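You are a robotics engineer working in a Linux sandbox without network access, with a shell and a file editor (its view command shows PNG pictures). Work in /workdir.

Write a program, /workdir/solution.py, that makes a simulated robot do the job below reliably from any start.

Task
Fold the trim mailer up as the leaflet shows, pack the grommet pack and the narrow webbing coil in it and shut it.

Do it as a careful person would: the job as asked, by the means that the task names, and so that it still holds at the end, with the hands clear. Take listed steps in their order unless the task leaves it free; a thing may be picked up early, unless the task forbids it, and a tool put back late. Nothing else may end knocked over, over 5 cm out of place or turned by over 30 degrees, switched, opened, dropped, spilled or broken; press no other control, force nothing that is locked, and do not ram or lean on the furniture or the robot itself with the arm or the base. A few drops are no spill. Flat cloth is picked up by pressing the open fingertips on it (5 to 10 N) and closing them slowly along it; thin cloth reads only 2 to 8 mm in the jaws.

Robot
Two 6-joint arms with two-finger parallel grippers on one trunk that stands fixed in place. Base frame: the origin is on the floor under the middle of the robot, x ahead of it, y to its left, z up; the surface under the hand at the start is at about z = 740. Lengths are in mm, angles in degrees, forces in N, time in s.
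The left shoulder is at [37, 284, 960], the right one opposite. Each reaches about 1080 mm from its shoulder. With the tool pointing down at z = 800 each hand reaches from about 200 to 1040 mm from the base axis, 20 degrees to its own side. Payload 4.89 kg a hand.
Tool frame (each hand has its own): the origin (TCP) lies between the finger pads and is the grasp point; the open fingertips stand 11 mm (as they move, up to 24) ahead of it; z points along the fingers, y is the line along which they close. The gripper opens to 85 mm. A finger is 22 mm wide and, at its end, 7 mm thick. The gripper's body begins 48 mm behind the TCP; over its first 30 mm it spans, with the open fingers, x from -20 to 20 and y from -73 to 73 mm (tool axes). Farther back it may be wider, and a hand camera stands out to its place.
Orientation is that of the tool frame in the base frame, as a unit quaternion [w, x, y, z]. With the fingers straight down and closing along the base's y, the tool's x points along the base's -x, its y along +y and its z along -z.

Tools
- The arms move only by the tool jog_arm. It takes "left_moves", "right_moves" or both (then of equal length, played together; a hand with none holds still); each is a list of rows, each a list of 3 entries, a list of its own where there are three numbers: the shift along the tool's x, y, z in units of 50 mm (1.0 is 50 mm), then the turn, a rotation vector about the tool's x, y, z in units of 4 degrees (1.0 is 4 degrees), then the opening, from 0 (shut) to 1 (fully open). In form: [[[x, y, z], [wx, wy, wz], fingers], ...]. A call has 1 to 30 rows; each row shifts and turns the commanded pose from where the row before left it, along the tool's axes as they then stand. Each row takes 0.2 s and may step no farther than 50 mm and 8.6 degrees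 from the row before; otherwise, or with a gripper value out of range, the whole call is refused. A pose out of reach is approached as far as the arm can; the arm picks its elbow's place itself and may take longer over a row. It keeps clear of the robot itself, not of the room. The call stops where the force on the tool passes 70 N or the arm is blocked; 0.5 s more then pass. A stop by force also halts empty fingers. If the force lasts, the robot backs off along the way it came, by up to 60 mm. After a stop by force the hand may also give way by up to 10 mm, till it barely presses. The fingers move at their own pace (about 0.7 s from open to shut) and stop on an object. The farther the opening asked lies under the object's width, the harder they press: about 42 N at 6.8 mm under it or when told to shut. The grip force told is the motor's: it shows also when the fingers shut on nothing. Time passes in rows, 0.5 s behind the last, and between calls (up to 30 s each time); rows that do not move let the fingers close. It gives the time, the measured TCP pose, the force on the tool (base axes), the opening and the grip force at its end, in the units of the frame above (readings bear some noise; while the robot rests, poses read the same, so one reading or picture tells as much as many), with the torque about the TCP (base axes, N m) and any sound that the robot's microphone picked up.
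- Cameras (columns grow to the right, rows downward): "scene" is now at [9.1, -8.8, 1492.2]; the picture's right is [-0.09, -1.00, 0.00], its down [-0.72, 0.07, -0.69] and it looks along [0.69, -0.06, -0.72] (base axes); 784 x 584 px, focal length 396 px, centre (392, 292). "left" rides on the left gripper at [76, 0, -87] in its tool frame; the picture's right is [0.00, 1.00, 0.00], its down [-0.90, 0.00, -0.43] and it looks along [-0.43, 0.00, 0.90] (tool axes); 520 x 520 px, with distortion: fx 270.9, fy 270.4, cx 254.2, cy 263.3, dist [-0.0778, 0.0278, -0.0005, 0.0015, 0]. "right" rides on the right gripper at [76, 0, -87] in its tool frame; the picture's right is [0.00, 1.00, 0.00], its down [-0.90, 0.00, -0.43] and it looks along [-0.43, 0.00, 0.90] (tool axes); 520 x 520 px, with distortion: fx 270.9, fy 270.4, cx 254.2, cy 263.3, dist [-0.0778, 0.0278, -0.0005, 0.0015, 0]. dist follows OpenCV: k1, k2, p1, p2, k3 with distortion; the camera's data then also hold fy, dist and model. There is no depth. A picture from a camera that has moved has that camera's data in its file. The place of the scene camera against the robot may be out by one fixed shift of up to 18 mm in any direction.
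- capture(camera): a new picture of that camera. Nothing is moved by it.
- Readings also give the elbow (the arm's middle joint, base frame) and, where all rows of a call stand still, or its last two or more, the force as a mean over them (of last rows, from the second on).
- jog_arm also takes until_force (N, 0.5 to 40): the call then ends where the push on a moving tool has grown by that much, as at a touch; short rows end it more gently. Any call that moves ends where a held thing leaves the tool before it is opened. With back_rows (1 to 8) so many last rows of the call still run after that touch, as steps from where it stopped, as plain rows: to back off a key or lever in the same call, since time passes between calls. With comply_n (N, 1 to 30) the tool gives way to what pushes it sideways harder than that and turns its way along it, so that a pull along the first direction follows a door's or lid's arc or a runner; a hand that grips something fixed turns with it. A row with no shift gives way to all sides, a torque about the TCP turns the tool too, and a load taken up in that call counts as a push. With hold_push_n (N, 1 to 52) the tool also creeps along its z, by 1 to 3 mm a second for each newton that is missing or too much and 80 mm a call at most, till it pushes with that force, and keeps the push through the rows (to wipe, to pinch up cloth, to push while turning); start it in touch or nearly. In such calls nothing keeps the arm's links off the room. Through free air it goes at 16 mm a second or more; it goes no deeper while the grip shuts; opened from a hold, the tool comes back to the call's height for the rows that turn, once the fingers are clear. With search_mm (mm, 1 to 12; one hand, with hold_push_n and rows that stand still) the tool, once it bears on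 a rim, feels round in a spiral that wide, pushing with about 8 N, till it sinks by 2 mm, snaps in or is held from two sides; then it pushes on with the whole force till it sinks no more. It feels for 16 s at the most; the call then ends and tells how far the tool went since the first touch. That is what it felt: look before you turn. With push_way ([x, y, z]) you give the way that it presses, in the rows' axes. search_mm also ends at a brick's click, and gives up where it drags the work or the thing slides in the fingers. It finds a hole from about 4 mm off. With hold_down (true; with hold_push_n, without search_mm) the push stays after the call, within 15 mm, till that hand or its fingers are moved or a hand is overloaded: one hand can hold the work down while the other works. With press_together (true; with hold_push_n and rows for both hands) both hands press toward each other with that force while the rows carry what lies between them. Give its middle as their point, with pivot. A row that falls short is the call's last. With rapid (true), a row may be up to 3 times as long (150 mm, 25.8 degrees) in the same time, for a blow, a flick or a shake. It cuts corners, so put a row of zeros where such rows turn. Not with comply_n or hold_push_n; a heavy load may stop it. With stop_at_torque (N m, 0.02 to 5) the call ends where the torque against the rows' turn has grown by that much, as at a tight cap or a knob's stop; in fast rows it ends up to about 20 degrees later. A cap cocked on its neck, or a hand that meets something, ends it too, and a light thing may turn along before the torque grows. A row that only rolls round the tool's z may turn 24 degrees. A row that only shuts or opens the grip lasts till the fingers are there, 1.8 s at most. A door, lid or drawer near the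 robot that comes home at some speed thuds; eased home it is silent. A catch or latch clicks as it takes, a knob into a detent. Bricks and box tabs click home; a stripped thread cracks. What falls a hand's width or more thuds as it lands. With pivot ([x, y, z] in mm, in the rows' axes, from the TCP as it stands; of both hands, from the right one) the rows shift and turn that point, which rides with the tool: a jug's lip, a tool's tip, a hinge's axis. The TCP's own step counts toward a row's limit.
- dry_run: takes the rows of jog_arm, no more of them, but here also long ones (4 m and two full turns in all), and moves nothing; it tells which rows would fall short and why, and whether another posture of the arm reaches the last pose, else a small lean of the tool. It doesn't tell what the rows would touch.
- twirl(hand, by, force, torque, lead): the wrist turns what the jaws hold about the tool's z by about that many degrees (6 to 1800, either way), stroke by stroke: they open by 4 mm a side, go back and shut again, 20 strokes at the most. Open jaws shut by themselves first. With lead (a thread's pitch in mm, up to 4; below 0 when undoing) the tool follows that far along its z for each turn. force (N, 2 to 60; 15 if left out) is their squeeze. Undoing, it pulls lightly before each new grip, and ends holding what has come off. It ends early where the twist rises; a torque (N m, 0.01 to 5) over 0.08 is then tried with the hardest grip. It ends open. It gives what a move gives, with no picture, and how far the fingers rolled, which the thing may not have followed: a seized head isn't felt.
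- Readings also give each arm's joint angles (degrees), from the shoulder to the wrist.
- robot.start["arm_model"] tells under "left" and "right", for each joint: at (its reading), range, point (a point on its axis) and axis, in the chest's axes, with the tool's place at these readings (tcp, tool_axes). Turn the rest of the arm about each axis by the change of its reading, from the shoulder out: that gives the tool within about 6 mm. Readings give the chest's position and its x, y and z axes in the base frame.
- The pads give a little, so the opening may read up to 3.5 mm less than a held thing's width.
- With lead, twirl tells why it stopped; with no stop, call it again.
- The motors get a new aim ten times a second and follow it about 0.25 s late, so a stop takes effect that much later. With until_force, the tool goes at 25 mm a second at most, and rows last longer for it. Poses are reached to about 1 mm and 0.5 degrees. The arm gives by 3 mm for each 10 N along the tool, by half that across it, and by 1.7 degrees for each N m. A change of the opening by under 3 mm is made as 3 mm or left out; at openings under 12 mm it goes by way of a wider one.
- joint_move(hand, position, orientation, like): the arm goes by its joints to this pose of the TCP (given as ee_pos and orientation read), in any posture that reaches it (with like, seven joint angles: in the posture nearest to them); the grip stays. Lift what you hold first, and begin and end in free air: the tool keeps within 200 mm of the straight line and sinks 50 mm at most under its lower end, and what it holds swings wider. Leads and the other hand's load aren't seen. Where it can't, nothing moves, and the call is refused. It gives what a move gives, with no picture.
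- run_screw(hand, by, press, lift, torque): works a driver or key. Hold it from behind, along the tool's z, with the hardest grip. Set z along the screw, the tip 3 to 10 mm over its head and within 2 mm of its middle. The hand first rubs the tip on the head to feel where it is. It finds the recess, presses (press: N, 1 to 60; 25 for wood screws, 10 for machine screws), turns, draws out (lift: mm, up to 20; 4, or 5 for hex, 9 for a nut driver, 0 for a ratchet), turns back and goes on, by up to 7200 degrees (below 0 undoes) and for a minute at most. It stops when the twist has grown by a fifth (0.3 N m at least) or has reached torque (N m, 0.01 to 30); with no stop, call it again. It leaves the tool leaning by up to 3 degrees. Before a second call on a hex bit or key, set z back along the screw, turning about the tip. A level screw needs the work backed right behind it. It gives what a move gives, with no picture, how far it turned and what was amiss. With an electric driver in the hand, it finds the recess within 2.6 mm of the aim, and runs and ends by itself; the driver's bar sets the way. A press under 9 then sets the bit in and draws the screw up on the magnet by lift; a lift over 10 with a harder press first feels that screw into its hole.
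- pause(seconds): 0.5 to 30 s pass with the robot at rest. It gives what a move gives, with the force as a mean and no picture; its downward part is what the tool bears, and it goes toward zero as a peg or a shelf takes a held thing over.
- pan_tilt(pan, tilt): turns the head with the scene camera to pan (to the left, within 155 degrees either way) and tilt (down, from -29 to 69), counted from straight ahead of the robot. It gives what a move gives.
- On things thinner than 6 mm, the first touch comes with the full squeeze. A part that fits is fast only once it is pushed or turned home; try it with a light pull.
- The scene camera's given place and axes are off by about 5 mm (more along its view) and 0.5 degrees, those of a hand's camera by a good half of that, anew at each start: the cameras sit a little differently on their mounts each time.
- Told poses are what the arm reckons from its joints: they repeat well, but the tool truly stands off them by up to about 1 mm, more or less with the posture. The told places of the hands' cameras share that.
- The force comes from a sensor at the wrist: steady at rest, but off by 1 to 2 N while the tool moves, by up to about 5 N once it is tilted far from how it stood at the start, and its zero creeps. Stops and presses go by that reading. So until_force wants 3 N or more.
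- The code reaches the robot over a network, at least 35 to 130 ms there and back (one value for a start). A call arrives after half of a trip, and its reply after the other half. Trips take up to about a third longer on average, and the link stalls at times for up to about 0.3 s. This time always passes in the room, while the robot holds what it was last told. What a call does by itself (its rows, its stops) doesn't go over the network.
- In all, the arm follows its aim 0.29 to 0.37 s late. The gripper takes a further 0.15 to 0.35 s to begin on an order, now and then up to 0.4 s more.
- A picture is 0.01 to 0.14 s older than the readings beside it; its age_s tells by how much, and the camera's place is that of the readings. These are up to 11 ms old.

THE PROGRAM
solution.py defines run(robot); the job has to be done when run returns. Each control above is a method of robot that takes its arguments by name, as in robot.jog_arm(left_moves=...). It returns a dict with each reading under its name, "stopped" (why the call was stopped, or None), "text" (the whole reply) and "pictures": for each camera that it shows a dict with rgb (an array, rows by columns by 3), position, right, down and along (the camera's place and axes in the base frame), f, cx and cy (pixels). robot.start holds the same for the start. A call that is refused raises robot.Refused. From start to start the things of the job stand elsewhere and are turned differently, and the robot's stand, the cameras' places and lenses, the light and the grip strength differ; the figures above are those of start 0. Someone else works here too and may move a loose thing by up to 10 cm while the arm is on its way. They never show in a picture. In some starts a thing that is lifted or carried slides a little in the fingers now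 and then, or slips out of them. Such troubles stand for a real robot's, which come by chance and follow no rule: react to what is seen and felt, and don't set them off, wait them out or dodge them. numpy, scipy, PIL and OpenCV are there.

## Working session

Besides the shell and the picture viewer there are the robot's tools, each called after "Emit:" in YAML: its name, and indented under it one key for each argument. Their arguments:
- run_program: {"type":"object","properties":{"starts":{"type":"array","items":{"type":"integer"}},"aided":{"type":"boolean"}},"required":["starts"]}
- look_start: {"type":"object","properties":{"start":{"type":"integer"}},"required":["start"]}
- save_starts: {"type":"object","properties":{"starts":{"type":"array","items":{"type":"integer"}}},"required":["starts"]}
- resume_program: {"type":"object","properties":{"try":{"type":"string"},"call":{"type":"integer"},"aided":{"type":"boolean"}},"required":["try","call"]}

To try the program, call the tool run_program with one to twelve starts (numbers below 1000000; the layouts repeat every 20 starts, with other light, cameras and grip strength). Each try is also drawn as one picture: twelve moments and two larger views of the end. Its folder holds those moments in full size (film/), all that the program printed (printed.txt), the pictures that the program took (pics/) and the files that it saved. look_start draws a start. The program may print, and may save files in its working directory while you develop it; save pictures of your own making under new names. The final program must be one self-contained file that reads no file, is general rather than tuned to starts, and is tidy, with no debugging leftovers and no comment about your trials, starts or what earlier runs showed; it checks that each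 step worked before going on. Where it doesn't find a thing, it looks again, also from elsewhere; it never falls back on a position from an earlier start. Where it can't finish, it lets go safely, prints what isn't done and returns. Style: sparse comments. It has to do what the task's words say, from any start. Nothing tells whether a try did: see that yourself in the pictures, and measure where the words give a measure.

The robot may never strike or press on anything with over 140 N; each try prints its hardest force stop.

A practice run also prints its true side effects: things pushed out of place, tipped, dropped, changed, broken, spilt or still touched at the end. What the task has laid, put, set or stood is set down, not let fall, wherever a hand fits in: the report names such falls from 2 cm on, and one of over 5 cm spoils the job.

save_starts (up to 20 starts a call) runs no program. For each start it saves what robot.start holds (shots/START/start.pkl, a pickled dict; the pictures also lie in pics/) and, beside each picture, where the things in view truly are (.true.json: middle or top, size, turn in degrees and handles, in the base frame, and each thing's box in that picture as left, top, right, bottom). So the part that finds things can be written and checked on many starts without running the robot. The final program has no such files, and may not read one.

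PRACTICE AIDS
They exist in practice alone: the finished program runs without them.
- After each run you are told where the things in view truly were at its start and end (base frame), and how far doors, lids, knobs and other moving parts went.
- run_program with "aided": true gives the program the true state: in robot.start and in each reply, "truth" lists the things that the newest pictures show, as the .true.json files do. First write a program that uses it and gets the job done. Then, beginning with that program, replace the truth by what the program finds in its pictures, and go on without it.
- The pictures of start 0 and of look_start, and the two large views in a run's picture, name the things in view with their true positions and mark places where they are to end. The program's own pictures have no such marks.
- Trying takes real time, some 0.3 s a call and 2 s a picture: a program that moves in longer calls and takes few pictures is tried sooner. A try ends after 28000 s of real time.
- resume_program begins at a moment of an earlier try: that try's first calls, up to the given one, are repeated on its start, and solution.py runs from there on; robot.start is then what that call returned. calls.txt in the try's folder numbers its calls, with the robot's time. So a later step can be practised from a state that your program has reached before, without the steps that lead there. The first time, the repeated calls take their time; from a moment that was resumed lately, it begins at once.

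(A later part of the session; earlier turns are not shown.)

```bash
cd /workdir && ls && wc -l src/* && cat src/f_pack.py
```

```text
__pycache__
all.png
dev
pics
runs
shots
solution.py
src
start0
z.png
z2.png
  185 src/a_geom.py
  311 src/b_sight.py
  147 src/c_rig.py
  233 src/d_job.py
  304 src/e_fold.py
  165 src/f_pack.py
   95 src/g_shut.py
   69 src/h_run.py
 1509 total

    # ------------------------------------------------------------ the articles

    def spot(self, article):
        """Finds an article roughly: from the head, and failing that from the hands."""
        rig = self.rig
        for spread in (0, 450, 260, 380):
            views = []
            if spread:
                self.unpin()
                rig.travel({side: [self.bench.pose((side * spread, 260 - spread / 2, 300),
                                                   leaning(side, 20, -60, 0), OPEN)] for side in SIDES})
                views = [rig.look(side) for side in SIDES]
            for view in [*views, rig.look('scene')]:
                if place := find_article(view, article, self.box, self.angles):
                    self.places[article] = place
                    return place
        raise Failure(f'the {article.name} was not found')

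    def reach_for(self, side, article, place):
        """The grip across an article, and how far it leans; a far one is reached with more lean."""
        home = vec(60, -side * 420, place.origin[2]) - place.origin
        facing = np.degrees(np.arctan2(home[1], home[0])) + 90
        twist = wrap(place.yaw - facing, 180) if article.length > article.width else 0.
        extra = np.interp(np.linalg.norm(home), (860, 980), (0, 15))
        lean = 18 + extra * cosd(twist)
        rot = spin((0, 1, 0), -extra * sind(twist)) @ attitude((0, -1), lean)
        grip = Frame(place.origin, facing + twist).pose((0, 0, GRIP_Z), rot, article.width)
        return grip._replace(gap=OPEN), lean

    def beside(self, side, pose, z):
        """The pose moved out to the way round the mailer's raised lid."""
        u, v, _ = self.box.local(pose.tcp)
        return pose._replace(tcp=self.box.point((side * max(side * u, 280), v, z))) if self.angles else pose

    def rake(self, spot):
        """Tips over and draws away an article at a side wall, in the box or outside, till a finger fits between."""
        rig, side, inside = self.rig, RIGHT if spot[0] > 0 else LEFT, abs(spot[0]) < 90
        way = -side if inside else side
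        foot = vec(side * (75 if inside else max(105, abs(spot[0]) - 45)), np.clip(spot[1], -25, 15), 0)
        above = self.box.pose(foot + 105 * UP, leaning(way, 15))
        rig.move(side, self.beside(side, above, 150))
        for _ in range(3):
            for height, stroke in ((42, 60), (-2, 22 if inside else 85)):
                rig.move(side, above)
                touched = rig.feel(side, (height - 105) * UP, step=5.)
                clear = self.box.local(rig.pose(side).tip())[2] < 10
                self.note('rake', side, height, touched)
                shift = vec(way * (8 if clear and inside else stroke), 0, 2 if clear else -touched)
                rig.push(side, rig.aim[side].shifted(self.box.axes @ shift), step=8.)
                self.note('raked', side)
                rig.move(side, rig.aim[side].shifted((above.tcp - rig.aim[side].tcp)[2] * UP))
            if clear:
                break
        rig.move(side, self.beside(side, rig.aim[side], 150))

    def pick(self, article):
        """Takes an article up a little; returns the hand and its lean."""
        rig, place = self.rig, self.places[article] or self.spot(article)
        self.unpin()
        for _ in range(6):
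            side = RIGHT if place.origin[1] < 0 else LEFT
            over = self.reach_for(side, article, place)[0].backed(100)
            far = np.linalg.norm(over.tcp - rig.aim[side].tcp) > 150
            rig.move(side, self.beside(side, over, 140) if far else over, over)
            seen = self.places[article] = find_article(rig.look(side), article, self.box, self.angles)
            self.note('over', side, article.name, place.origin, seen and (seen.origin, round(seen.yaw)))
            if not seen:
                rig.move(side, self.beside(side, over.shifted(60 * UP), 170), self.rest_pose(side))
                place = self.spot(article)
                continue
            moved, place = np.linalg.norm(seen.origin - place.origin), seen
            if moved > 25:
                print(f'The {article.name} is {moved:.0f} mm from where it was seen before.')
                continue
            if ('outer', RIGHT) in self.angles and (np.abs(self.box.local(place.origin)) < (175, 45, 9)).all():
                self.rake(self.box.local(place.origin))
                self.locate()
                place = self.spot(article)
                continue
            grip, lean = self.reach_for(side, article, place)
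            rig.move(side, grip.backed(45))
            touched = rig.feel(side, grip.tcp - rig.aim[side].tcp, step=5., newtons=6.)
            self.note('down', side, touched)
            if not touched and abs(rig.grip(side, 0) - article.width) < 6:
                if self.carry(side, article, rig.aim[side].shifted(25 * UP), step=13.):
                    return side, lean
            rig.grip(side, OPEN)
            rig.move(side, rig.aim[side].backed(60))
        raise Failure(f'the {article.name} could not be picked up')

    def carry(self, side, article, *poses, step=35.):
        """Carries an article; tells whether it is still in the fingers."""
        rig = self.rig
        stopped = rig.play({side: rig.path(side, [pose._replace(gap=0.) for pose in poses], step)})
        rig.tare(side)
        self.note('carried', side, rig.width(side))
        if SLIPPED in (stopped or '') or abs(rig.width(side) - article.width) > 9:
            print(f'The {article.name} slipped out of the fingers.')
            return False
        if stopped:
            raise Failure(f'the {article.name} met something on its way')
        return True

    def deliver(self, side, article, *poses):
        """Carries an article along the poses and lowers it at the last until it rests."""
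        rig, self.places[article] = self.rig, None
        if not self.carry(side, article, *poses):
            rig.move(side, rig.aim[side].shifted(70 * UP))
            return False
        rig.feel(side, -45 * UP, step=3.)
        self.note('set', side, rig.width(side))
        rig.grip(side, article.width + 12)
        clear = rig.aim[side].backed(30)
        rig.move(side, clear, clear.shifted(75 * UP))
        return True

    def clear_way(self, way=(), margin=25.):
        """Sets aside an article that lies where the card or the hands will pass."""
        work = self.work_place() if way else self.box
        shapes = [place.point(outline) for place in [work, *way] for outline in outlines({}).values()]
        shapes.append(work.point([(u, v, 0) for u, v in mirrored([(240, -113), (240, 110), (165, 205)])]))

        def room(point):
            return -max(cv2.pointPolygonTest(np.float32(shape[:, :2]), tuple(point[:2]), True) for shape in shapes)
        for article in ARTICLES:
            if room((self.places[article] or self.spot(article)).origin) < article.length / 2 + margin:
                side, lean = self.pick(article)
                others = [place.origin for other, place in self.places.items() if place and other != article]
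                spots = [self.bench.point((side * u, v, 0)) for u in (370, 430) for v in (190, 110, 270)]
                spot = Frame(max(spots, key=lambda p: min(
                    90, room(p), *[np.linalg.norm(p - other) - 50 for other in others])), self.bench.yaw)
                if self.deliver(side, article, spot.pose((0, 0, GRIP_Z + 20), attitude((0, -1), lean), article.width)):
                    self.places[article] = spot
                return True
        return False

    def pack(self, article):
        """Lays an article in the free half of the box, the hand tipped inward so that it clears the wall."""
        rig = self.rig
        side, lean = self.pick(article)
        slot = -np.copysign(1, sum(self.packed.values())) if self.packed else RIGHT
        rot = spin((0, 1, 0), -12 * slot) @ attitude((0, -1), lean)

        def pose(u, z):
            return self.box.pose((u, 4, z), rot, article.width)
        low = rig.aim[side]
        way = [self.beside(side, low, self.box.local(low.tcp)[2]),
               low._replace(tcp=pose(side * 230, 35).tcp, rot=self.box.axes @ attitude((0, -1), lean)),
               pose(side * 170, 100), pose(37 * slot, 100), pose(37 * slot, 42)]
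        delivered = self.deliver(side, article, *way)
        rig.move(side, self.beside(side, rig.aim[side], 150))
        if not delivered:
            self.locate()
            spot = find_fallen([*self.views.values(), rig.look('scene')], article, self.box)
            self.note('fallen', None, spot)
            if spot is not None and not self.places[article]:
                self.rake(spot)

    def is_packed(self, article):
        place = find_packed(self.views.values(), article, self.box)
        self.note('packed', None, place)
        if place is not None:
            self.packed[article], self.places[article] = place[0], None
        return place is not None
```

```bash
cd /workdir && cat src/b_sight.py && cat dev/build.sh dev/final.sh && ls dev
```

```text
# ---------------------------------------------------------------- pictures

class View:
    """One picture. mount corrects the camera's told place: a shift and a turn in its own axes."""

    def __init__(self, name, shot, mount):
        self.name, self.mount = name, mount
        self.rgb = np.asarray(shot['rgb'])[..., :3].astype(np.float32)
        self.place = np.array(shot['position'], float)
        self.axes = Rotation.from_matrix(np.column_stack(
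            [shot['right'], shot['down'], shot['along']])).as_matrix()
        self.focal = vec(shot['f'], shot.get('fy') or shot['f'])
        self.centre = vec(shot['cx'], shot['cy'])
        self.dist = np.zeros(5) if shot.get('dist') is None else np.array(shot['dist'], float)
        self.warmth = self.rgb[..., 0] - self.rgb[..., 2]
        smooth = cv2.GaussianBlur(self.rgb, (0, 0), .7)
        self.hue, self.sat, val = cv2.split(cv2.cvtColor(smooth / 255, cv2.COLOR_RGB2HSV))
        self.dark = val < .2
        self.bench = (self.hue > 170) & (self.hue < 250) & (self.sat > .05) & ~self.dark
        self.blue = self.bench & (self.warmth < np.percentile(np.r_[self.warmth[self.bench], -1], 30) * .45)
        self.warm = (self.hue > 8) & (self.hue < 80) & (self.sat > .15) & (smooth[..., 0] - smooth[..., 2] > 25)

    def eye(self):
        return self.place + self.axes @ self.mount[:3]

    def project(self, points):
        axes = self.axes @ Rotation.from_rotvec(np.radians(self.mount[3:])).as_matrix()
        seen = (np.asarray(points, float) - self.eye()) @ axes
        depth = np.maximum(seen[..., 2], 20.)
        x, y = np.clip(seen[..., 0] / depth, -3, 3), np.clip(seen[..., 1] / depth, -3, 3)
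        k1, k2, p1, p2, k3 = self.dist
        r = x * x + y * y
        gain = 1 + r * (k1 + r * (k2 + r * k3))
        bent = np.stack([x * gain + 2 * p1 * x * y + p2 * (r + 2 * x * x),
                         y * gain + 2 * p2 * x * y + p1 * (r + 2 * y * y)], -1)
        return self.centre + self.focal * bent

    def inside(self, pixels, margin=0):
        size = vec(*self.warmth.shape[::-1])
        return ((pixels >= margin) & (pixels <= size - 1 - margin)).all(-1)

    def sample(self, image, pixels):
        where = pixels.astype(np.float32).reshape(len(pixels), -1, 2)
        return cv2.remap(image.astype(np.float32), where, None, cv2.INTER_LINEAR).reshape(pixels.shape[:-1])

    def chart(self, image, xs, ys, z):
        """The image laid onto a level plane; rows run along x, columns along y."""
        grid = np.stack(np.broadcast_arrays(xs[:, None], ys[None, :], z), -1)
        return self.sample(image, self.project(grid))

    def hide(self, hulls):
        """Takes the grippers, whose grey may pass for the bench's blue, out of the colour masks."""
        free = np.ones(self.warmth.shape, np.uint8)
        for points in hulls:
            cv2.fillConvexPoly(free, cv2.convexHull(np.int32(self.project(points))), 0)
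        self.bench, self.blue, self.warm = (mask & (free > 0) for mask in (self.bench, self.blue, self.warm))

    def paint(self, solids):
        mask = np.zeros(self.warmth.shape, np.uint8)
        for top, bottom in solids:
            a, b = (np.round(self.project(face) * 8).astype(np.int32) for face in (top, bottom))
            sides = np.stack([a, np.roll(a, 1, 0), np.roll(b, 1, 0), b], 1)
            for face in [a, b, *sides]:
                cv2.fillPoly(mask, [face], 1, shift=3)
        return mask


def densify(outline, step):
    """Points along a closed outline, with the way it runs at each, clear of its corners."""
    points, ways = [], []
    for a, b in zip(np.array(outline, float), np.roll(np.array(outline, float), -1, 0)):
        n = int(np.linalg.norm(b - a) / step)
        points += [a + (b - a) * (k + .5) / n for k in range(n)]
        ways += [unit(b - a)] * n
    return np.pad(points, ((0, 0), (0, 1))), np.pad(ways, ((0, 0), (0, 1)))


RIMS = {name: densify(panel[3], 5.) for name, panel in PANELS.items()}
RIM_PANEL = [name for name, (points, _) in RIMS.items() for _ in points]


def card_rims(frame, angles):
    """Points on the middle of every card edge, with the edge's way and the panel's normal."""
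    points, ways, normals = [], [], []
    for name, (rot, shift) in fold(angles).items():
        points.append(RIMS[name][0] @ rot.T + shift)
        ways.append(RIMS[name][1] @ rot.T)
        normals.append(np.tile(rot[:, 2], (len(points[-1]), 1)))
    return frame.point(np.vstack(points)), np.vstack(ways) @ frame.axes.T, np.vstack(normals) @ frame.axes.T


def card_solids(frame, angles):
    placed = fold(angles)
    return [tuple(frame.point(outline + s * CARD / 2 * placed[name][0][:, 2]) for s in (1, -1))
            for name, outline in outlines(angles).items()]


def find_edges(view, pixels, outward, reach):
    """Along each outward line, where the warm card gives way to the blue bench."""
    steps = np.arange(-reach - 3, reach + 3.01, .5)
    line = pixels[:, None] + outward[:, None] * steps[None, :, None]
    warmth = view.sample(view.warmth, line)
    bench, card = view.sample(view.bench, line), view.sample(view.warm, line)
    drop = (warmth[:, 4:-8] - warmth[:, 8:-4]) * (bench[:, 12:] > .5) * (card[:, :-12] > .5)
    best = np.argmax(drop * (1 - .3 * np.abs(steps[6:-6]) / reach), 1)
    rows = np.arange(len(pixels))
    window = warmth[rows[:, None], best[:, None] + np.arange(13)]
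    high, low = window[:, :2].mean(1), window[:, -2:].mean(1)
    share = np.clip((window - low[:, None]) / np.maximum(high - low, 1)[:, None], 0, 1)
    return steps[best] - .25 + share.sum(1) / 2, (drop[rows, best] > 15) & (high - low > 30)


def match_outline(view, frame, angles, reach):
    """Pairs the model's outline against the bench with the one in the picture."""
    points, ways, normals = card_rims(frame, angles)
    middle = view.project(points)
    along = view.project(points + ways) - middle
    across = along[:, ::-1] * [1, -1] / np.maximum(np.linalg.norm(along, axis=1), 1e-6)[:, None]
    model = view.paint(card_solids(frame, angles))
    thick = ((view.project(points + normals * CARD / 2) - middle) * across).sum(1)
    clear = np.abs(thick)[:, None] + 2.
    covered = [view.sample(model, middle + s * across * clear) > .5 for s in (1, -1)]
    side = np.where(covered[0], -1, 1)
    face, outward = np.where(thick * side > 0, CARD / 2, -CARD / 2), across * side[:, None]
    pixels = view.project(points + normals * face[:, None])
    keep = np.flatnonzero((covered[0] != covered[1]) & view.inside(pixels, 5)
                          & (view.sample(model, pixels + 4 * outward) < .5))
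    if not len(keep):
        return keep, face[keep], outward[keep], pixels[keep]
    offset, found = find_edges(view, pixels[keep], outward[keep], reach)
    keep = keep[found]
    return keep, face[keep], outward[keep], pixels[keep] + outward[keep] * offset[found, None]


def fit_card(views, frame, angles, loose=(), calibrate=(), reaches=(10, 5, 3)):
    """Fits the mailer's place, the loose creases and the named cameras' mounts to the pictures.

    Returns the frame, the angles and, for each panel, how many edge points agree.
    """
    mounts = list({view.name: view.mount for view in views if view.name in calibrate}.values())
    start = np.concatenate([frame.origin[:2], [frame.yaw], [angles.get(n, 0.) for n in loose], *mounts])
    spread = np.concatenate([[30, 30, 10], [20] * len(loose), [3, 3, 6, .4, .4, .4] * len(mounts)])
    prior = np.where(np.arange(len(start)) < 3 + len(loose), start, 0.)

    def state(x):
        for k, mount in enumerate(mounts):
            mount[:] = x[3 + len(loose) + 6 * k:][:6]
        return Frame([x[0], x[1], frame.origin[2]], x[2]), {**angles, **dict(zip(loose, x[3:]))}

    def misses(x, matches):
        points, _, normals = card_rims(*state(x))
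        return np.concatenate([
            ((view.project(points[keep] + normals[keep] * face[:, None]) - found) * outward).sum(1)
            for view, (keep, face, outward, found) in zip(views, matches)])

    x = start
    for reach in reaches:
        matches = [match_outline(view, *state(x), reach) for view in views]
        x = least_squares(lambda y: np.r_[misses(y, matches), (y - prior) / spread], x, loss='soft_l1',
                          f_scale=reach / 6, x_scale=spread, max_nfev=12).x
    good = np.concatenate([match[0] for match in matches])[np.abs(misses(x, matches)) < 1.3]
    return (*state(x), Counter(RIM_PANEL[k] for k in good))


def shadow(points, eye, z):
    """Where points appear on the level plane z, seen from the eye."""
    rays = points - eye
    return (eye + rays * (z - eye[2]) / np.minimum(rays[:, 2:], -15))[:, :2]


def misfit(view, frame, angles, bench, others=()):
    """The bench area in cm2 that belies the model: bare within its silhouette, or card just outside it."""
    cell, z = 2., frame.origin[2]
    xs, ys = bench.origin[0] + np.arange(10, BENCH_DEPTH, cell), np.arange(-400, 400, cell)
    shape = np.zeros((len(xs), len(ys)), np.uint8)
    for face in (face for solid in card_solids(frame, angles) for face in solid):
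        corners = (shadow(face, view.eye(), z) - (xs[0], ys[0])) / cell
        cv2.fillPoly(shape, [np.int32(corners[:, ::-1] * 8)], 1, shift=3)
    core = cv2.erode(shape, np.ones((5, 5))) > 0
    band = cv2.dilate(shape, np.ones((25, 25))) > cv2.dilate(shape, np.ones((5, 5)))
    for other in others:
        band &= np.hypot(xs[:, None] - other.origin[0], ys - other.origin[1]) > 75
    cells = view.chart(view.blue, xs, ys, z)[core].sum() + view.chart(view.warm, xs, ys, z)[band].sum()
    return float(cells) * cell ** 2 / 100


def relief(view, frame, angles, panel):
    """How plainly, from 0 to 1, a flap's free edges show near its expected angle, even against other card."""
    grey = cv2.GaussianBlur(np.log(view.rgb[..., 0] + 10), (0, 0), 1.)
    slope = np.hypot(cv2.Sobel(grey, cv2.CV_32F, 1, 0), cv2.Sobel(grey, cv2.CV_32F, 0, 1))
    slope = cv2.dilate(np.minimum(slope / .4, 1), np.ones((3, 3)))
    slope[cv2.dilate(view.dark.astype(np.uint8), np.ones((7, 7))) > 0] = 0
    points = RIMS[panel][0]
    points = points[np.abs(points[:, 0] - PANELS[panel][1][0]) > 12]
    places = [fold({**angles, panel: angles[panel] + off})[panel] for off in range(-6, 13, 3)]
    return max(view.sample(slope, view.project(frame.point(points @ rot.T + shift))).mean() for rot, shift in places)


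def search_card(view, frame, angles, turns=range(0, 360, 4)):
    """The rough place of the mailer anywhere on the bench, and how well it matches there."""
    cell, half, z, eye = 4., 100, frame.origin[2], view.eye()
    xs, ys = np.arange(100, 1450, cell), np.arange(-850, 850, cell)
    votes = view.chart(view.warm, xs, ys, z) - view.chart(view.bench, xs, ys, z)
    best = (-np.inf,)
    for turn in turns:
        shape = np.zeros((2 * half + 1,) * 2, np.uint8)
        for outline in outlines(angles).values():
            corners = shadow(Frame(frame.origin, frame.yaw + turn).point(outline), eye, z) - frame.origin[:2]
            cv2.fillPoly(shape, [np.round(corners[:, ::-1] / cell + half).astype(np.int32)], 1)
        ring = cv2.dilate(shape, np.ones((13, 13), np.uint8)) - shape
        pattern = (shape / shape.sum() - ring / ring.sum()).astype(np.float32)
        _, score, _, (col, row) = cv2.minMaxLoc(cv2.matchTemplate(votes, pattern, cv2.TM_CCORR))
        best = max(best, (score / 2, xs[row + half], ys[col + half], frame.yaw + turn))
    return Frame([best[1], best[2], z], best[3]), best[0]


Article = namedtuple('Article', 'name width length height')
ARTICLES = (Article('grommet pack', 52., 80., 17.), Article('webbing coil', 56., 56., 16.))


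def footprint(article):
    if article.length > article.width:
        return vec(*mirrored([(article.width / 2, -article.length / 2), (article.width / 2, article.length / 2)]))
    return np.array([heading(angle)[:2] for angle in range(0, 360, 15)]) * article.width / 2


def match_article(view, thing, mailer, article, z, near):
    """Lays the article's silhouette over a thing on the bench; returns its place if that fits."""
    top, eye, window = z + article.height, view.eye(), np.arange(-100., 101.)
    thing, bench, ground = (view.chart(mask, near[0] + window, near[1] + window, top)
                            for mask in (thing, view.bench, view.bench | mailer))
    sink, best = article.height / (eye[2] - z), (-np.inf,)
    for yaw in range(0, 180 if article.length > article.width else 1, 2):
        outline = footprint(article) @ spin(UP, yaw)[:2, :2].T
        corners = np.vstack([outline, outline + sink * (eye[:2] - near - outline)])
        shape = np.zeros((141, 141), np.float32)
        cv2.fillConvexPoly(shape, cv2.convexHull(np.int32((corners[:, ::-1] + 70) * 8)), 1., shift=3)
        _, score, _, place = cv2.minMaxLoc(cv2.matchTemplate(thing - bench, shape, cv2.TM_CCORR))
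        if score > best[0]:
            best = score, yaw, place, shape
    _, yaw, (col, row), shape = best
    inner, outer = cv2.erode(shape, np.ones((5, 5))) > 0, cv2.dilate(shape, np.ones((21, 21))) > 0
    outer &= cv2.dilate(shape, np.ones((7, 7))) == 0
    thing, bench, ground = (chart[row:row + 141, col:col + 141] for chart in (thing, bench, ground))
    if thing[inner].mean() > .5 and bench[inner].mean() < .1 and thing[outer].mean() < .2 and ground[outer].mean() > .6:
        return Frame([near[0] + row - 30, near[1] + col - 30, z], yaw)
    return None


def find_article(view, article, frame, angles):
    """The place of an article lying flat on the bench beside the mailer, with u across its width."""
    mailer = cv2.dilate(view.paint(card_solids(frame, angles)), np.ones((5, 5), np.uint8)) > 0
    orange = (view.hue < 39) & (view.sat > .4)
    thing, z = view.warm & ~mailer & (orange if article.length == article.width else ~orange), frame.origin[2]
    xs, ys = np.arange(480., 1140., 3), np.arange(-660., 660., 3)
    seen, bench = (view.chart(mask, xs, ys, z + article.height) for mask in (thing, view.bench))
    seen = cv2.blur(seen, (17, 17)) * np.minimum(cv2.blur(bench, (51, 51)), .5)
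    for _ in range(4):
        _, share, _, (col, row) = cv2.minMaxLoc(seen)
        if share > .08 and (place := match_article(view, thing, mailer, article, z, vec(xs[row], ys[col]))):
            return place
        cv2.circle(seen, (col, row), 18, 0, -1)
    return None


def tinted(view, article, frame):
    """The pixels that have an article's colour rather than the card's."""
    card = (view.paint(card_solids(frame, {'back': 90, 'front': 90})[:5]) > 0) & view.warm
    hue, sat = np.median(view.hue[card]), np.median(view.sat[card])
    if article.length == article.width:
        return (view.hue < hue - 7) & (view.sat > sat)
    glare = view.rgb.min(-1) > 1.7 * np.median(view.rgb.min(-1)[card])
    return (view.hue > hue + 7) & view.warm | glare & ~view.bench


def find_packed(views, article, frame):
    """Where an article lies in the open box, as u and v."""
    us, vs = np.arange(-84., 85.), np.arange(-54., 55.)
    grid = frame.point(np.stack(np.broadcast_arrays(us[:, None], vs, CARD + article.height), -1))
    seen = np.max([view.sample(tinted(view, article, frame), view.project(grid)) for view in views], 0)
    _, share, _, (col, row) = cv2.minMaxLoc(cv2.blur(seen, (45, 45), borderType=cv2.BORDER_CONSTANT))
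    return vec(us[row], vs[col]) if share > .45 else None


def find_fallen(views, article, frame):
    """The middle of an article in or beside the box, however it lies: the space where two views show it."""
    grid = np.stack(np.meshgrid(np.arange(-300., 301., 4), np.arange(-64., 80., 4), np.arange(4., 80., 6)), -1)
    votes = sum(view.sample(tinted(view, article, frame) & view.warm, view.project(frame.point(grid))) for view in views)
    points = grid[votes > 1.5]
    return np.median(points, 0) if len(points) > 60 else None


def find_bench_edge(view, blank):
    """The near edge of the bench top, as a frame on it with v pointing inward."""
    xs, ys, z = np.arange(380., 760.), np.arange(-400., 401., 6.), blank.origin[2]
    blue = view.chart(view.blue, xs, ys, z)
    hidden = cv2.dilate(view.paint(card_solids(blank, {})) | view.dark, np.ones((9, 9), np.uint8))
    other = (1 - blue) * view.chart(1 - hidden, xs, ys, z)
    before, after = cv2.blur(other, (1, 21))[:-22], cv2.blur(blue, (1, 21))[22:]
    rows = np.argmax(before + after, 0)
    sure = (before + after).max(0) > 1.8
    x, y = xs[rows[sure] + 11], ys[sure]
    if len(x) < 15:
        return None
    near = np.percentile(x, 30)
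    line = least_squares(lambda p: p[0] + p[1] * y - x, [near, 0.], loss='cauchy', f_scale=2.)
    if (np.abs(line.fun) < 4).sum() < 15:
        return None
    return Frame([line.x[0], 0, z], -90 - np.degrees(np.arctan(line.x[1])))
#!/bin/bash
# usage: build.sh [dev tail]
cd /workdir
cat src/[a-z]_*.py > solution.py
[ -n "$1" ] && cat dev/tail.py "$1" >> solution.py
python3 -m py_compile solution.py
#!/bin/bash
cd /workdir
cat src/[a-z]_*.py | grep -vE 'self\.note\(|job\.note\(|self\.dump\(|self\.state\(\)|# dev' > solution.py
python3 -m py_compile solution.py && python3 - <<'P'
import ast,re
s=open('solution.py').read(); t=ast.parse(s)
names=[n.name for n in ast.walk(t) if isinstance(n,(ast.FunctionDef,ast.ClassDef))]+[n.id for n in ast.walk(t) if isinstance(n,ast.Name) and isinstance(n.ctx,ast.Store)]+[n.attr for n in ast.walk(t) if isinstance(n,ast.Attribute) and isinstance(n.ctx,ast.Store)]
print('unused:',sorted({n for n in names if len(re.findall(r'\b%s\b'%n,s))<2}))
for f in ast.walk(t):
    if isinstance(f,ast.FunctionDef):
        st={n.id for n in ast.walk(f) if isinstance(n,ast.Name) and isinstance(n.ctx,ast.Store)}|{a.arg for a in f.args.args}
        ld={n.id for n in ast.walk(f) if isinstance(n,ast.Name) and isinstance(n.ctx,ast.Load)}
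        if st-ld-{'_'}: print(f.name,st-ld-{'_'})
print(len(s.split('\n')),'lines; longest',max(map(len,s.split('\n'))))
P
build.sh
cand_061.py
col.pkl
e1.py
final.sh
full.py
good_059.py
inside.py
lib0.py
model.py
p1.py
p2.py
plot.py
pr.sh
sh.py
sum.sh
t1.py
t10.py
t11.py
t12.py
t13.py
t14.py
t15.py
t16.py
t17.py
t18.py
t19.py
t2.py
t20.py
t21.py
t22.py
t3.py
t4.py
t5.py
t6.py
t7.py
t8.py
t9.py
tail.py
v.py
vis0.py
```

```bash
cd /workdir && cat src/a_geom.py src/c_rig.py
```

```text
"""Folds a roll-end mailer from its flat blank, packs two articles in it and shuts it."""
from collections import Counter, namedtuple
from functools import partial

import cv2
import numpy as np
from scipy.optimize import least_squares
from scipy.spatial.transform import Rotation

LEFT, RIGHT = -1, 1
SIDES = {LEFT: 'left', RIGHT: 'right'}
UP = np.array([0., 0., 1.])
OPEN = 85.
CARD = 2.8
BENCH_Z, BENCH_DEPTH = 740., 390.


class Failure(Exception):
    pass


def vec(*a):
    return np.array(a, float)


def unit(a):
    a = np.asarray(a, float)
    return a / np.linalg.norm(a)


def sind(a):
    return np.sin(np.radians(a))


def cosd(a):
    return np.cos(np.radians(a))


def wrap(a, period=360.):
    return (a + period / 2) % period - period / 2


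def sweep(start, end, step):
    return np.linspace(start, end, int(abs(end - start) / step - 1e-6) + 2)[1:]


def spin(axis, angle):
    return Rotation.from_rotvec(unit(axis) * np.radians(angle)).as_matrix()


def turn_between(a, b):
    return Rotation.from_matrix(a.T @ b).as_rotvec()


def heading(angle):
    return vec(cosd(angle), sind(angle), 0)


def attitude(lean=(1, 0), tilt=0., camera=(0, -1)):
    """Tool axes, the wrist leaning by tilt toward lean and the camera on the side named."""
    upright = np.column_stack([unit([*camera, 0]), np.cross(-UP, unit([*camera, 0])), -UP])
    return spin(np.cross(UP, [*lean, 0]), tilt) @ upright


def leaning(side, tilt, toward=0., roll=None):
    """The wrist leaning out to one side, swung toward the back by toward; the camera in front."""
    roll = toward if roll is None else roll
    return attitude((side * cosd(toward), sind(toward)), tilt, (side * sind(roll), -cosd(roll)))


def tip_reach(gap):
    """How far the fingertips stand ahead of the TCP."""
    return np.sqrt(57.5 ** 2 - (gap / 2 - 5.7) ** 2) - 33.


class Pose(namedtuple('Pose', 'tcp rot gap')):
    def shifted(self, shift):
        return self._replace(tcp=self.tcp + shift)

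    def backed(self, way):
        return self.shifted(-way * self.rot[:, 2])

    def tip(self, finger=0):
        return self.tcp + self.rot @ [0, finger * self.gap / 2, tip_reach(self.gap)]

    def hulls(self):
        """The gripper as convex parts: two for each finger, and last the body with the camera."""
        def section(xs, ys, z):
            return [(x, y, z) for x in xs for y in ys]
        tip, half, parts = tip_reach(self.gap), self.gap / 2, []
        for s in (1, -1):
            knee = section((-14, 14), (s * (half - 1), s * (half + 30)), tip - 45)
            parts += [knee + section((-12, 12), (s * (half - 1), s * (half + 11)), tip),
                      knee + section((-20, 20), (0, s * 73), -70)]
        parts.append(section((-56, 102), (-45, 45), -80) + section((-56, 60), (-45, 45), -220))
        return [self.tcp + np.array(part) @ self.rot.T for part in parts]


class Frame:
    """A place on the bench. For the mailer: u to the right, v toward the lid, z up from the bench."""

    def __init__(self, origin, yaw):
        self.origin, self.yaw = np.array(origin, float), wrap(yaw)
        self.axes = spin(UP, yaw)

    def point(self, p):
        return self.origin + np.asarray(p, float) @ self.axes.T

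    def local(self, p):
        return (np.asarray(p, float) - self.origin) @ self.axes

    def pose(self, tip, rot, gap=0., finger=0):
        """The pose that puts the point between the fingertips, or the tip of one pad, at tip."""
        rot = self.axes @ rot
        return Pose(self.point(tip) - rot @ [0, finger * gap / 2, tip_reach(gap)], rot, gap)


# The die cut: each panel's parent, a point and the way of its crease, and its outline.
WALL_V, LID_V, TUCK_V = 56.4, 114., 223.8
OUTER_U, TOP_U, INNER_U, END_U, EAR_U, WING_U = 93.4, 151.3, 158.1, 212., 89.9, 81.9
RIM_Z = 60.7


def mirrored(half):
    return half + [(-u, v) for u, v in half[::-1]]


def die_cut():
    panels = {
        'base': (None, None, None, mirrored([(OUTER_U, -WALL_V), (OUTER_U, WALL_V)])),
        'front': ('base', (0, -WALL_V), (-1, 0), mirrored(
            [(EAR_U, -WALL_V), (EAR_U, -113), (10.5, -113), (9, -107.5), (4.5, -103.5)])),
        'back': ('base', (0, WALL_V), (1, 0), mirrored([(EAR_U, WALL_V), (EAR_U, LID_V)])),
        'lid': ('back', (0, LID_V), (1, 0), mirrored([(WING_U, LID_V), (WING_U, TUCK_V)])),
        'tuck': ('lid', (0, TUCK_V), (1, 0), mirrored(
            [(76.5, TUCK_V), (76.5, 254), (74, 264), (66, 272), (56, 275)])),
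    }
    ear = [(EAR_U, 59), (137, 59), (141, 63), (141, 95.5), (116, 109), (EAR_U, 111)]
    for s in (LEFT, RIGHT):
        def add(name, parent, u, outline):
            panels[name, s] = (parent, (s * u, 0), (0, -s), [(s * a, b) for a, b in outline])
        add('front ear', 'front', EAR_U, [(u, -v) for u, v in ear])
        add('back ear', 'back', EAR_U, ear)
        add('outer', 'base', OUTER_U, [(OUTER_U, -57), (TOP_U, -57), (TOP_U, 57), (OUTER_U, 57)])
        add('top', ('outer', s), TOP_U, [(TOP_U, -53), (INNER_U, -53), (INNER_U, 53), (TOP_U, 53)])
        add('inner', ('top', s), INNER_U, [
            (INNER_U, -53), (END_U, -49.8), (END_U, -40), (215, -38), (215, -21), (END_U, -19),
            (END_U, 19), (215, 21), (215, 38), (END_U, 40), (END_U, 49.8), (INNER_U, 53)])
        add('wing', 'lid', WING_U, [(WING_U, 116.5), (89, 118), (97, 123), (107, 133), (118, 147),
                                    (129.5, 164), (129.5, 200), (WING_U, 216.5)])
    return panels


PANELS = die_cut()


def fold(angles):
    """For each panel the turn and shift that take its flat place to its folded one."""
    placed = {}
    for name, (parent, point, way, _) in PANELS.items():
        if parent is None:
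            placed[name] = np.eye(3), vec(0, 0, CARD / 2)
            continue
        rot, shift = placed[parent]
        bend, point = spin([*way, 0], angles.get(name, 0.)), vec(*point, 0)
        placed[name] = rot @ bend, shift + rot @ (point - bend @ point)
    return placed


def outlines(angles):
    return {name: np.pad(PANELS[name][3], ((0, 0), (0, 1))) @ rot.T + shift
            for name, (rot, shift) in fold(angles).items()}


def spot_on(panel, spot, angles):
    """Where a point of the flat blank lies once folded, and how its panel is turned."""
    rot, shift = fold(angles)[panel]
    return rot @ vec(*spot, 0) + shift, rot


def standoff(rot, normal, finger=0):
    """How far from a face the tip of one pad, or of both when shut, is as the finger touches it."""
    corners = [(x * a, y * b, z) for x, y, z in ((11, 7, 0), (7.5, 12.5, -7), (11, 7, -10))
               for a in (1, -1) for b in ((0, finger) if finger else (1, -1))]
    return -(corners @ rot.T @ normal).min()


# ---------------------------------------------------------------- the robot

DOWN = np.diag([-1., 1., -1.])
TOO_FAR, SLIPPED = 'out of reach', 'left the tool'


def split_turn(rot):
    """The tool's lean off the vertical, and its roll away from camera-toward-the-robot."""
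    axis = np.cross(-UP, rot[:, 2])
    lean = axis / max(np.linalg.norm(axis), 1e-9) * np.arccos(np.clip(-rot[2, 2], -1, 1))
    level = Rotation.from_rotvec(-lean).as_matrix() @ rot
    return np.r_[lean, np.arctan2(-level[1, 0], -level[0, 0])]


def join_turn(turn):
    return Rotation.from_rotvec(turn[:3]).as_matrix() @ spin(UP, np.degrees(turn[3])) @ DOWN


def glide(start, goal, step):
    """Poses along a straight line; the wrist never rolls round by the far side."""
    a, b = split_turn(start.rot), split_turn(goal.rot)
    count = int(max(np.linalg.norm(goal.tcp - start.tcp) / step - 1e-6, 0)) + 1
    while True:
        poses = [Pose(start.tcp + (goal.tcp - start.tcp) * t, join_turn(a + (b - a) * t), goal.gap)
                 for t in np.linspace(0, 1, count + 1)]
        if all(np.linalg.norm(turn_between(p.rot, q.rot)) < np.radians(8.4) for p, q in zip(poses, poses[1:])):
            return poses[1:]
        count += 1


class Rig:
    def __init__(self, robot):
        self.robot, self.reading = robot, robot.start
        self.mounts = {name: np.zeros(6) for name in ('scene', 'left', 'right')}
        self.aim = {side: self.pose(side) for side in SIDES}
        self.zero = {side: np.zeros(3) for side in SIDES}
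        self.clicks = 0

    def read(self, side, what):
        return np.array(self.reading[f'{SIDES[side]}_{what}'], float)

    def pose(self, side):
        rot = Rotation.from_quat(np.roll(self.read(side, 'orientation'), -1)).as_matrix()
        return Pose(self.read(side, 'ee_pos'), rot, float(np.clip(self.read(side, 'width'), 0, OPEN)))

    def width(self, side):
        return float(self.read(side, 'width'))

    def force(self, side):
        return self.read(side, 'wrist_force') - self.zero[side]

    def tare(self, side):
        self.zero[side] = self.read(side, 'wrist_force')

    def rebase(self, side):
        self.aim[side] = self.pose(side)._replace(gap=self.aim[side].gap)

    def wait(self, seconds):
        while seconds > 0:
            self.reading = self.robot.pause(seconds=float(np.clip(seconds, .5, 30)))
            seconds -= 30

    def look(self, camera):
        name = SIDES.get(camera, camera)
        view = View(name, self.robot.capture(camera=name)['pictures'][name], self.mounts[name])
        for side in SIDES:
            view.hide(self.pose(side).hulls()[:4 if side == camera else 5])
        return view

    def play(self, paths, **options):
        """Runs one row for each pose. Returns why the robot stopped early, if it did."""
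        length = max(map(len, paths.values()))
        paths = {side: path + path[-1:] * (length - len(path)) for side, path in paths.items()}
        for first in range(0, length, 30):
            moves = {}
            for side, path in paths.items():
                rows = moves[SIDES[side] + '_moves'] = []
                for pose in path[first:first + 30]:
                    last, self.aim[side] = self.aim[side], pose
                    rows.append([((pose.tcp - last.tcp) @ last.rot / 50).tolist(),
                                 (np.degrees(turn_between(last.rot, pose.rot)) / 4).tolist(),
                                 float(np.clip(pose.gap / OPEN, 0, 1))])
            self.reading = self.robot.jog_arm(**moves, **options)
            self.clicks += self.reading['text'].count('click')
            stopped = self.reading['stopped'] or (TOO_FAR if TOO_FAR in self.reading['text'] else None)
            if stopped:
                for side in paths:
                    self.rebase(side)
                return stopped
        return None

    def path(self, side, poses, step):
        ends = [self.aim[side], *poses]
        return [pose for a, b in zip(ends, ends[1:]) for pose in glide(a, b, step)]

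    def follow(self, goals, step):
        """Runs through the poses, and on past one just out of reach or card that leaves the fingers."""
        for _ in range(8):
            paths = {side: self.path(side, poses, step) for side, poses in goals.items()}
            stopped = self.play(paths)
            if not stopped:
                return
            if stopped != TOO_FAR and SLIPPED not in stopped:
                break
            print('resumed after', stopped[:40])  # dev
            done = {side: np.argmin([np.linalg.norm(pose.tcp - self.aim[side].tcp) for pose in path])
                    + (stopped == TOO_FAR) for side, path in paths.items()}
            goals = {side: path[done[side]:] for side, path in paths.items() if path[done[side]:]}
            if not goals:
                return
        raise Failure(stopped)

    def push(self, side, *poses, step=12.):
        """A move in touch with the work."""
        self.follow({side: poses}, step)

    def travel(self, goals, step=48.):
        """A move of one hand or both through free air."""
        self.follow(goals, step)
        for side, poses in goals.items():
            self.rebase(side)
            self.tare(side)
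            if np.linalg.norm(self.aim[side].tcp - poses[-1].tcp) > 20:
                raise Failure(f'the {SIDES[side]} hand did not get where it was sent')

    def move(self, side, *poses, step=48.):
        self.travel({side: poses}, step)

    def grip(self, side, gap):
        self.play({side: [self.aim[side]._replace(gap=gap)]})
        return self.width(side)

    def feel(self, side, shift, step=2., newtons=4.):
        """Moves on until something is touched; tells whether it was."""
        return bool(self.play({side: self.path(side, [self.aim[side].shifted(shift)], step)}, until_force=newtons))

    def bear(self, side, load, slack=3., tries=3):
        """Leans on what the fingers touch with this force, by the arm's own give."""
        for _ in range(tries):
            missing = load + self.force(side)
            if np.linalg.norm(missing) < slack:
                break
            rot = self.aim[side].rot
            self.push(side, self.aim[side].shifted(rot @ (missing @ rot * [.2, .2, .33])), step=4.)
        return -self.force(side) @ unit(load)
```

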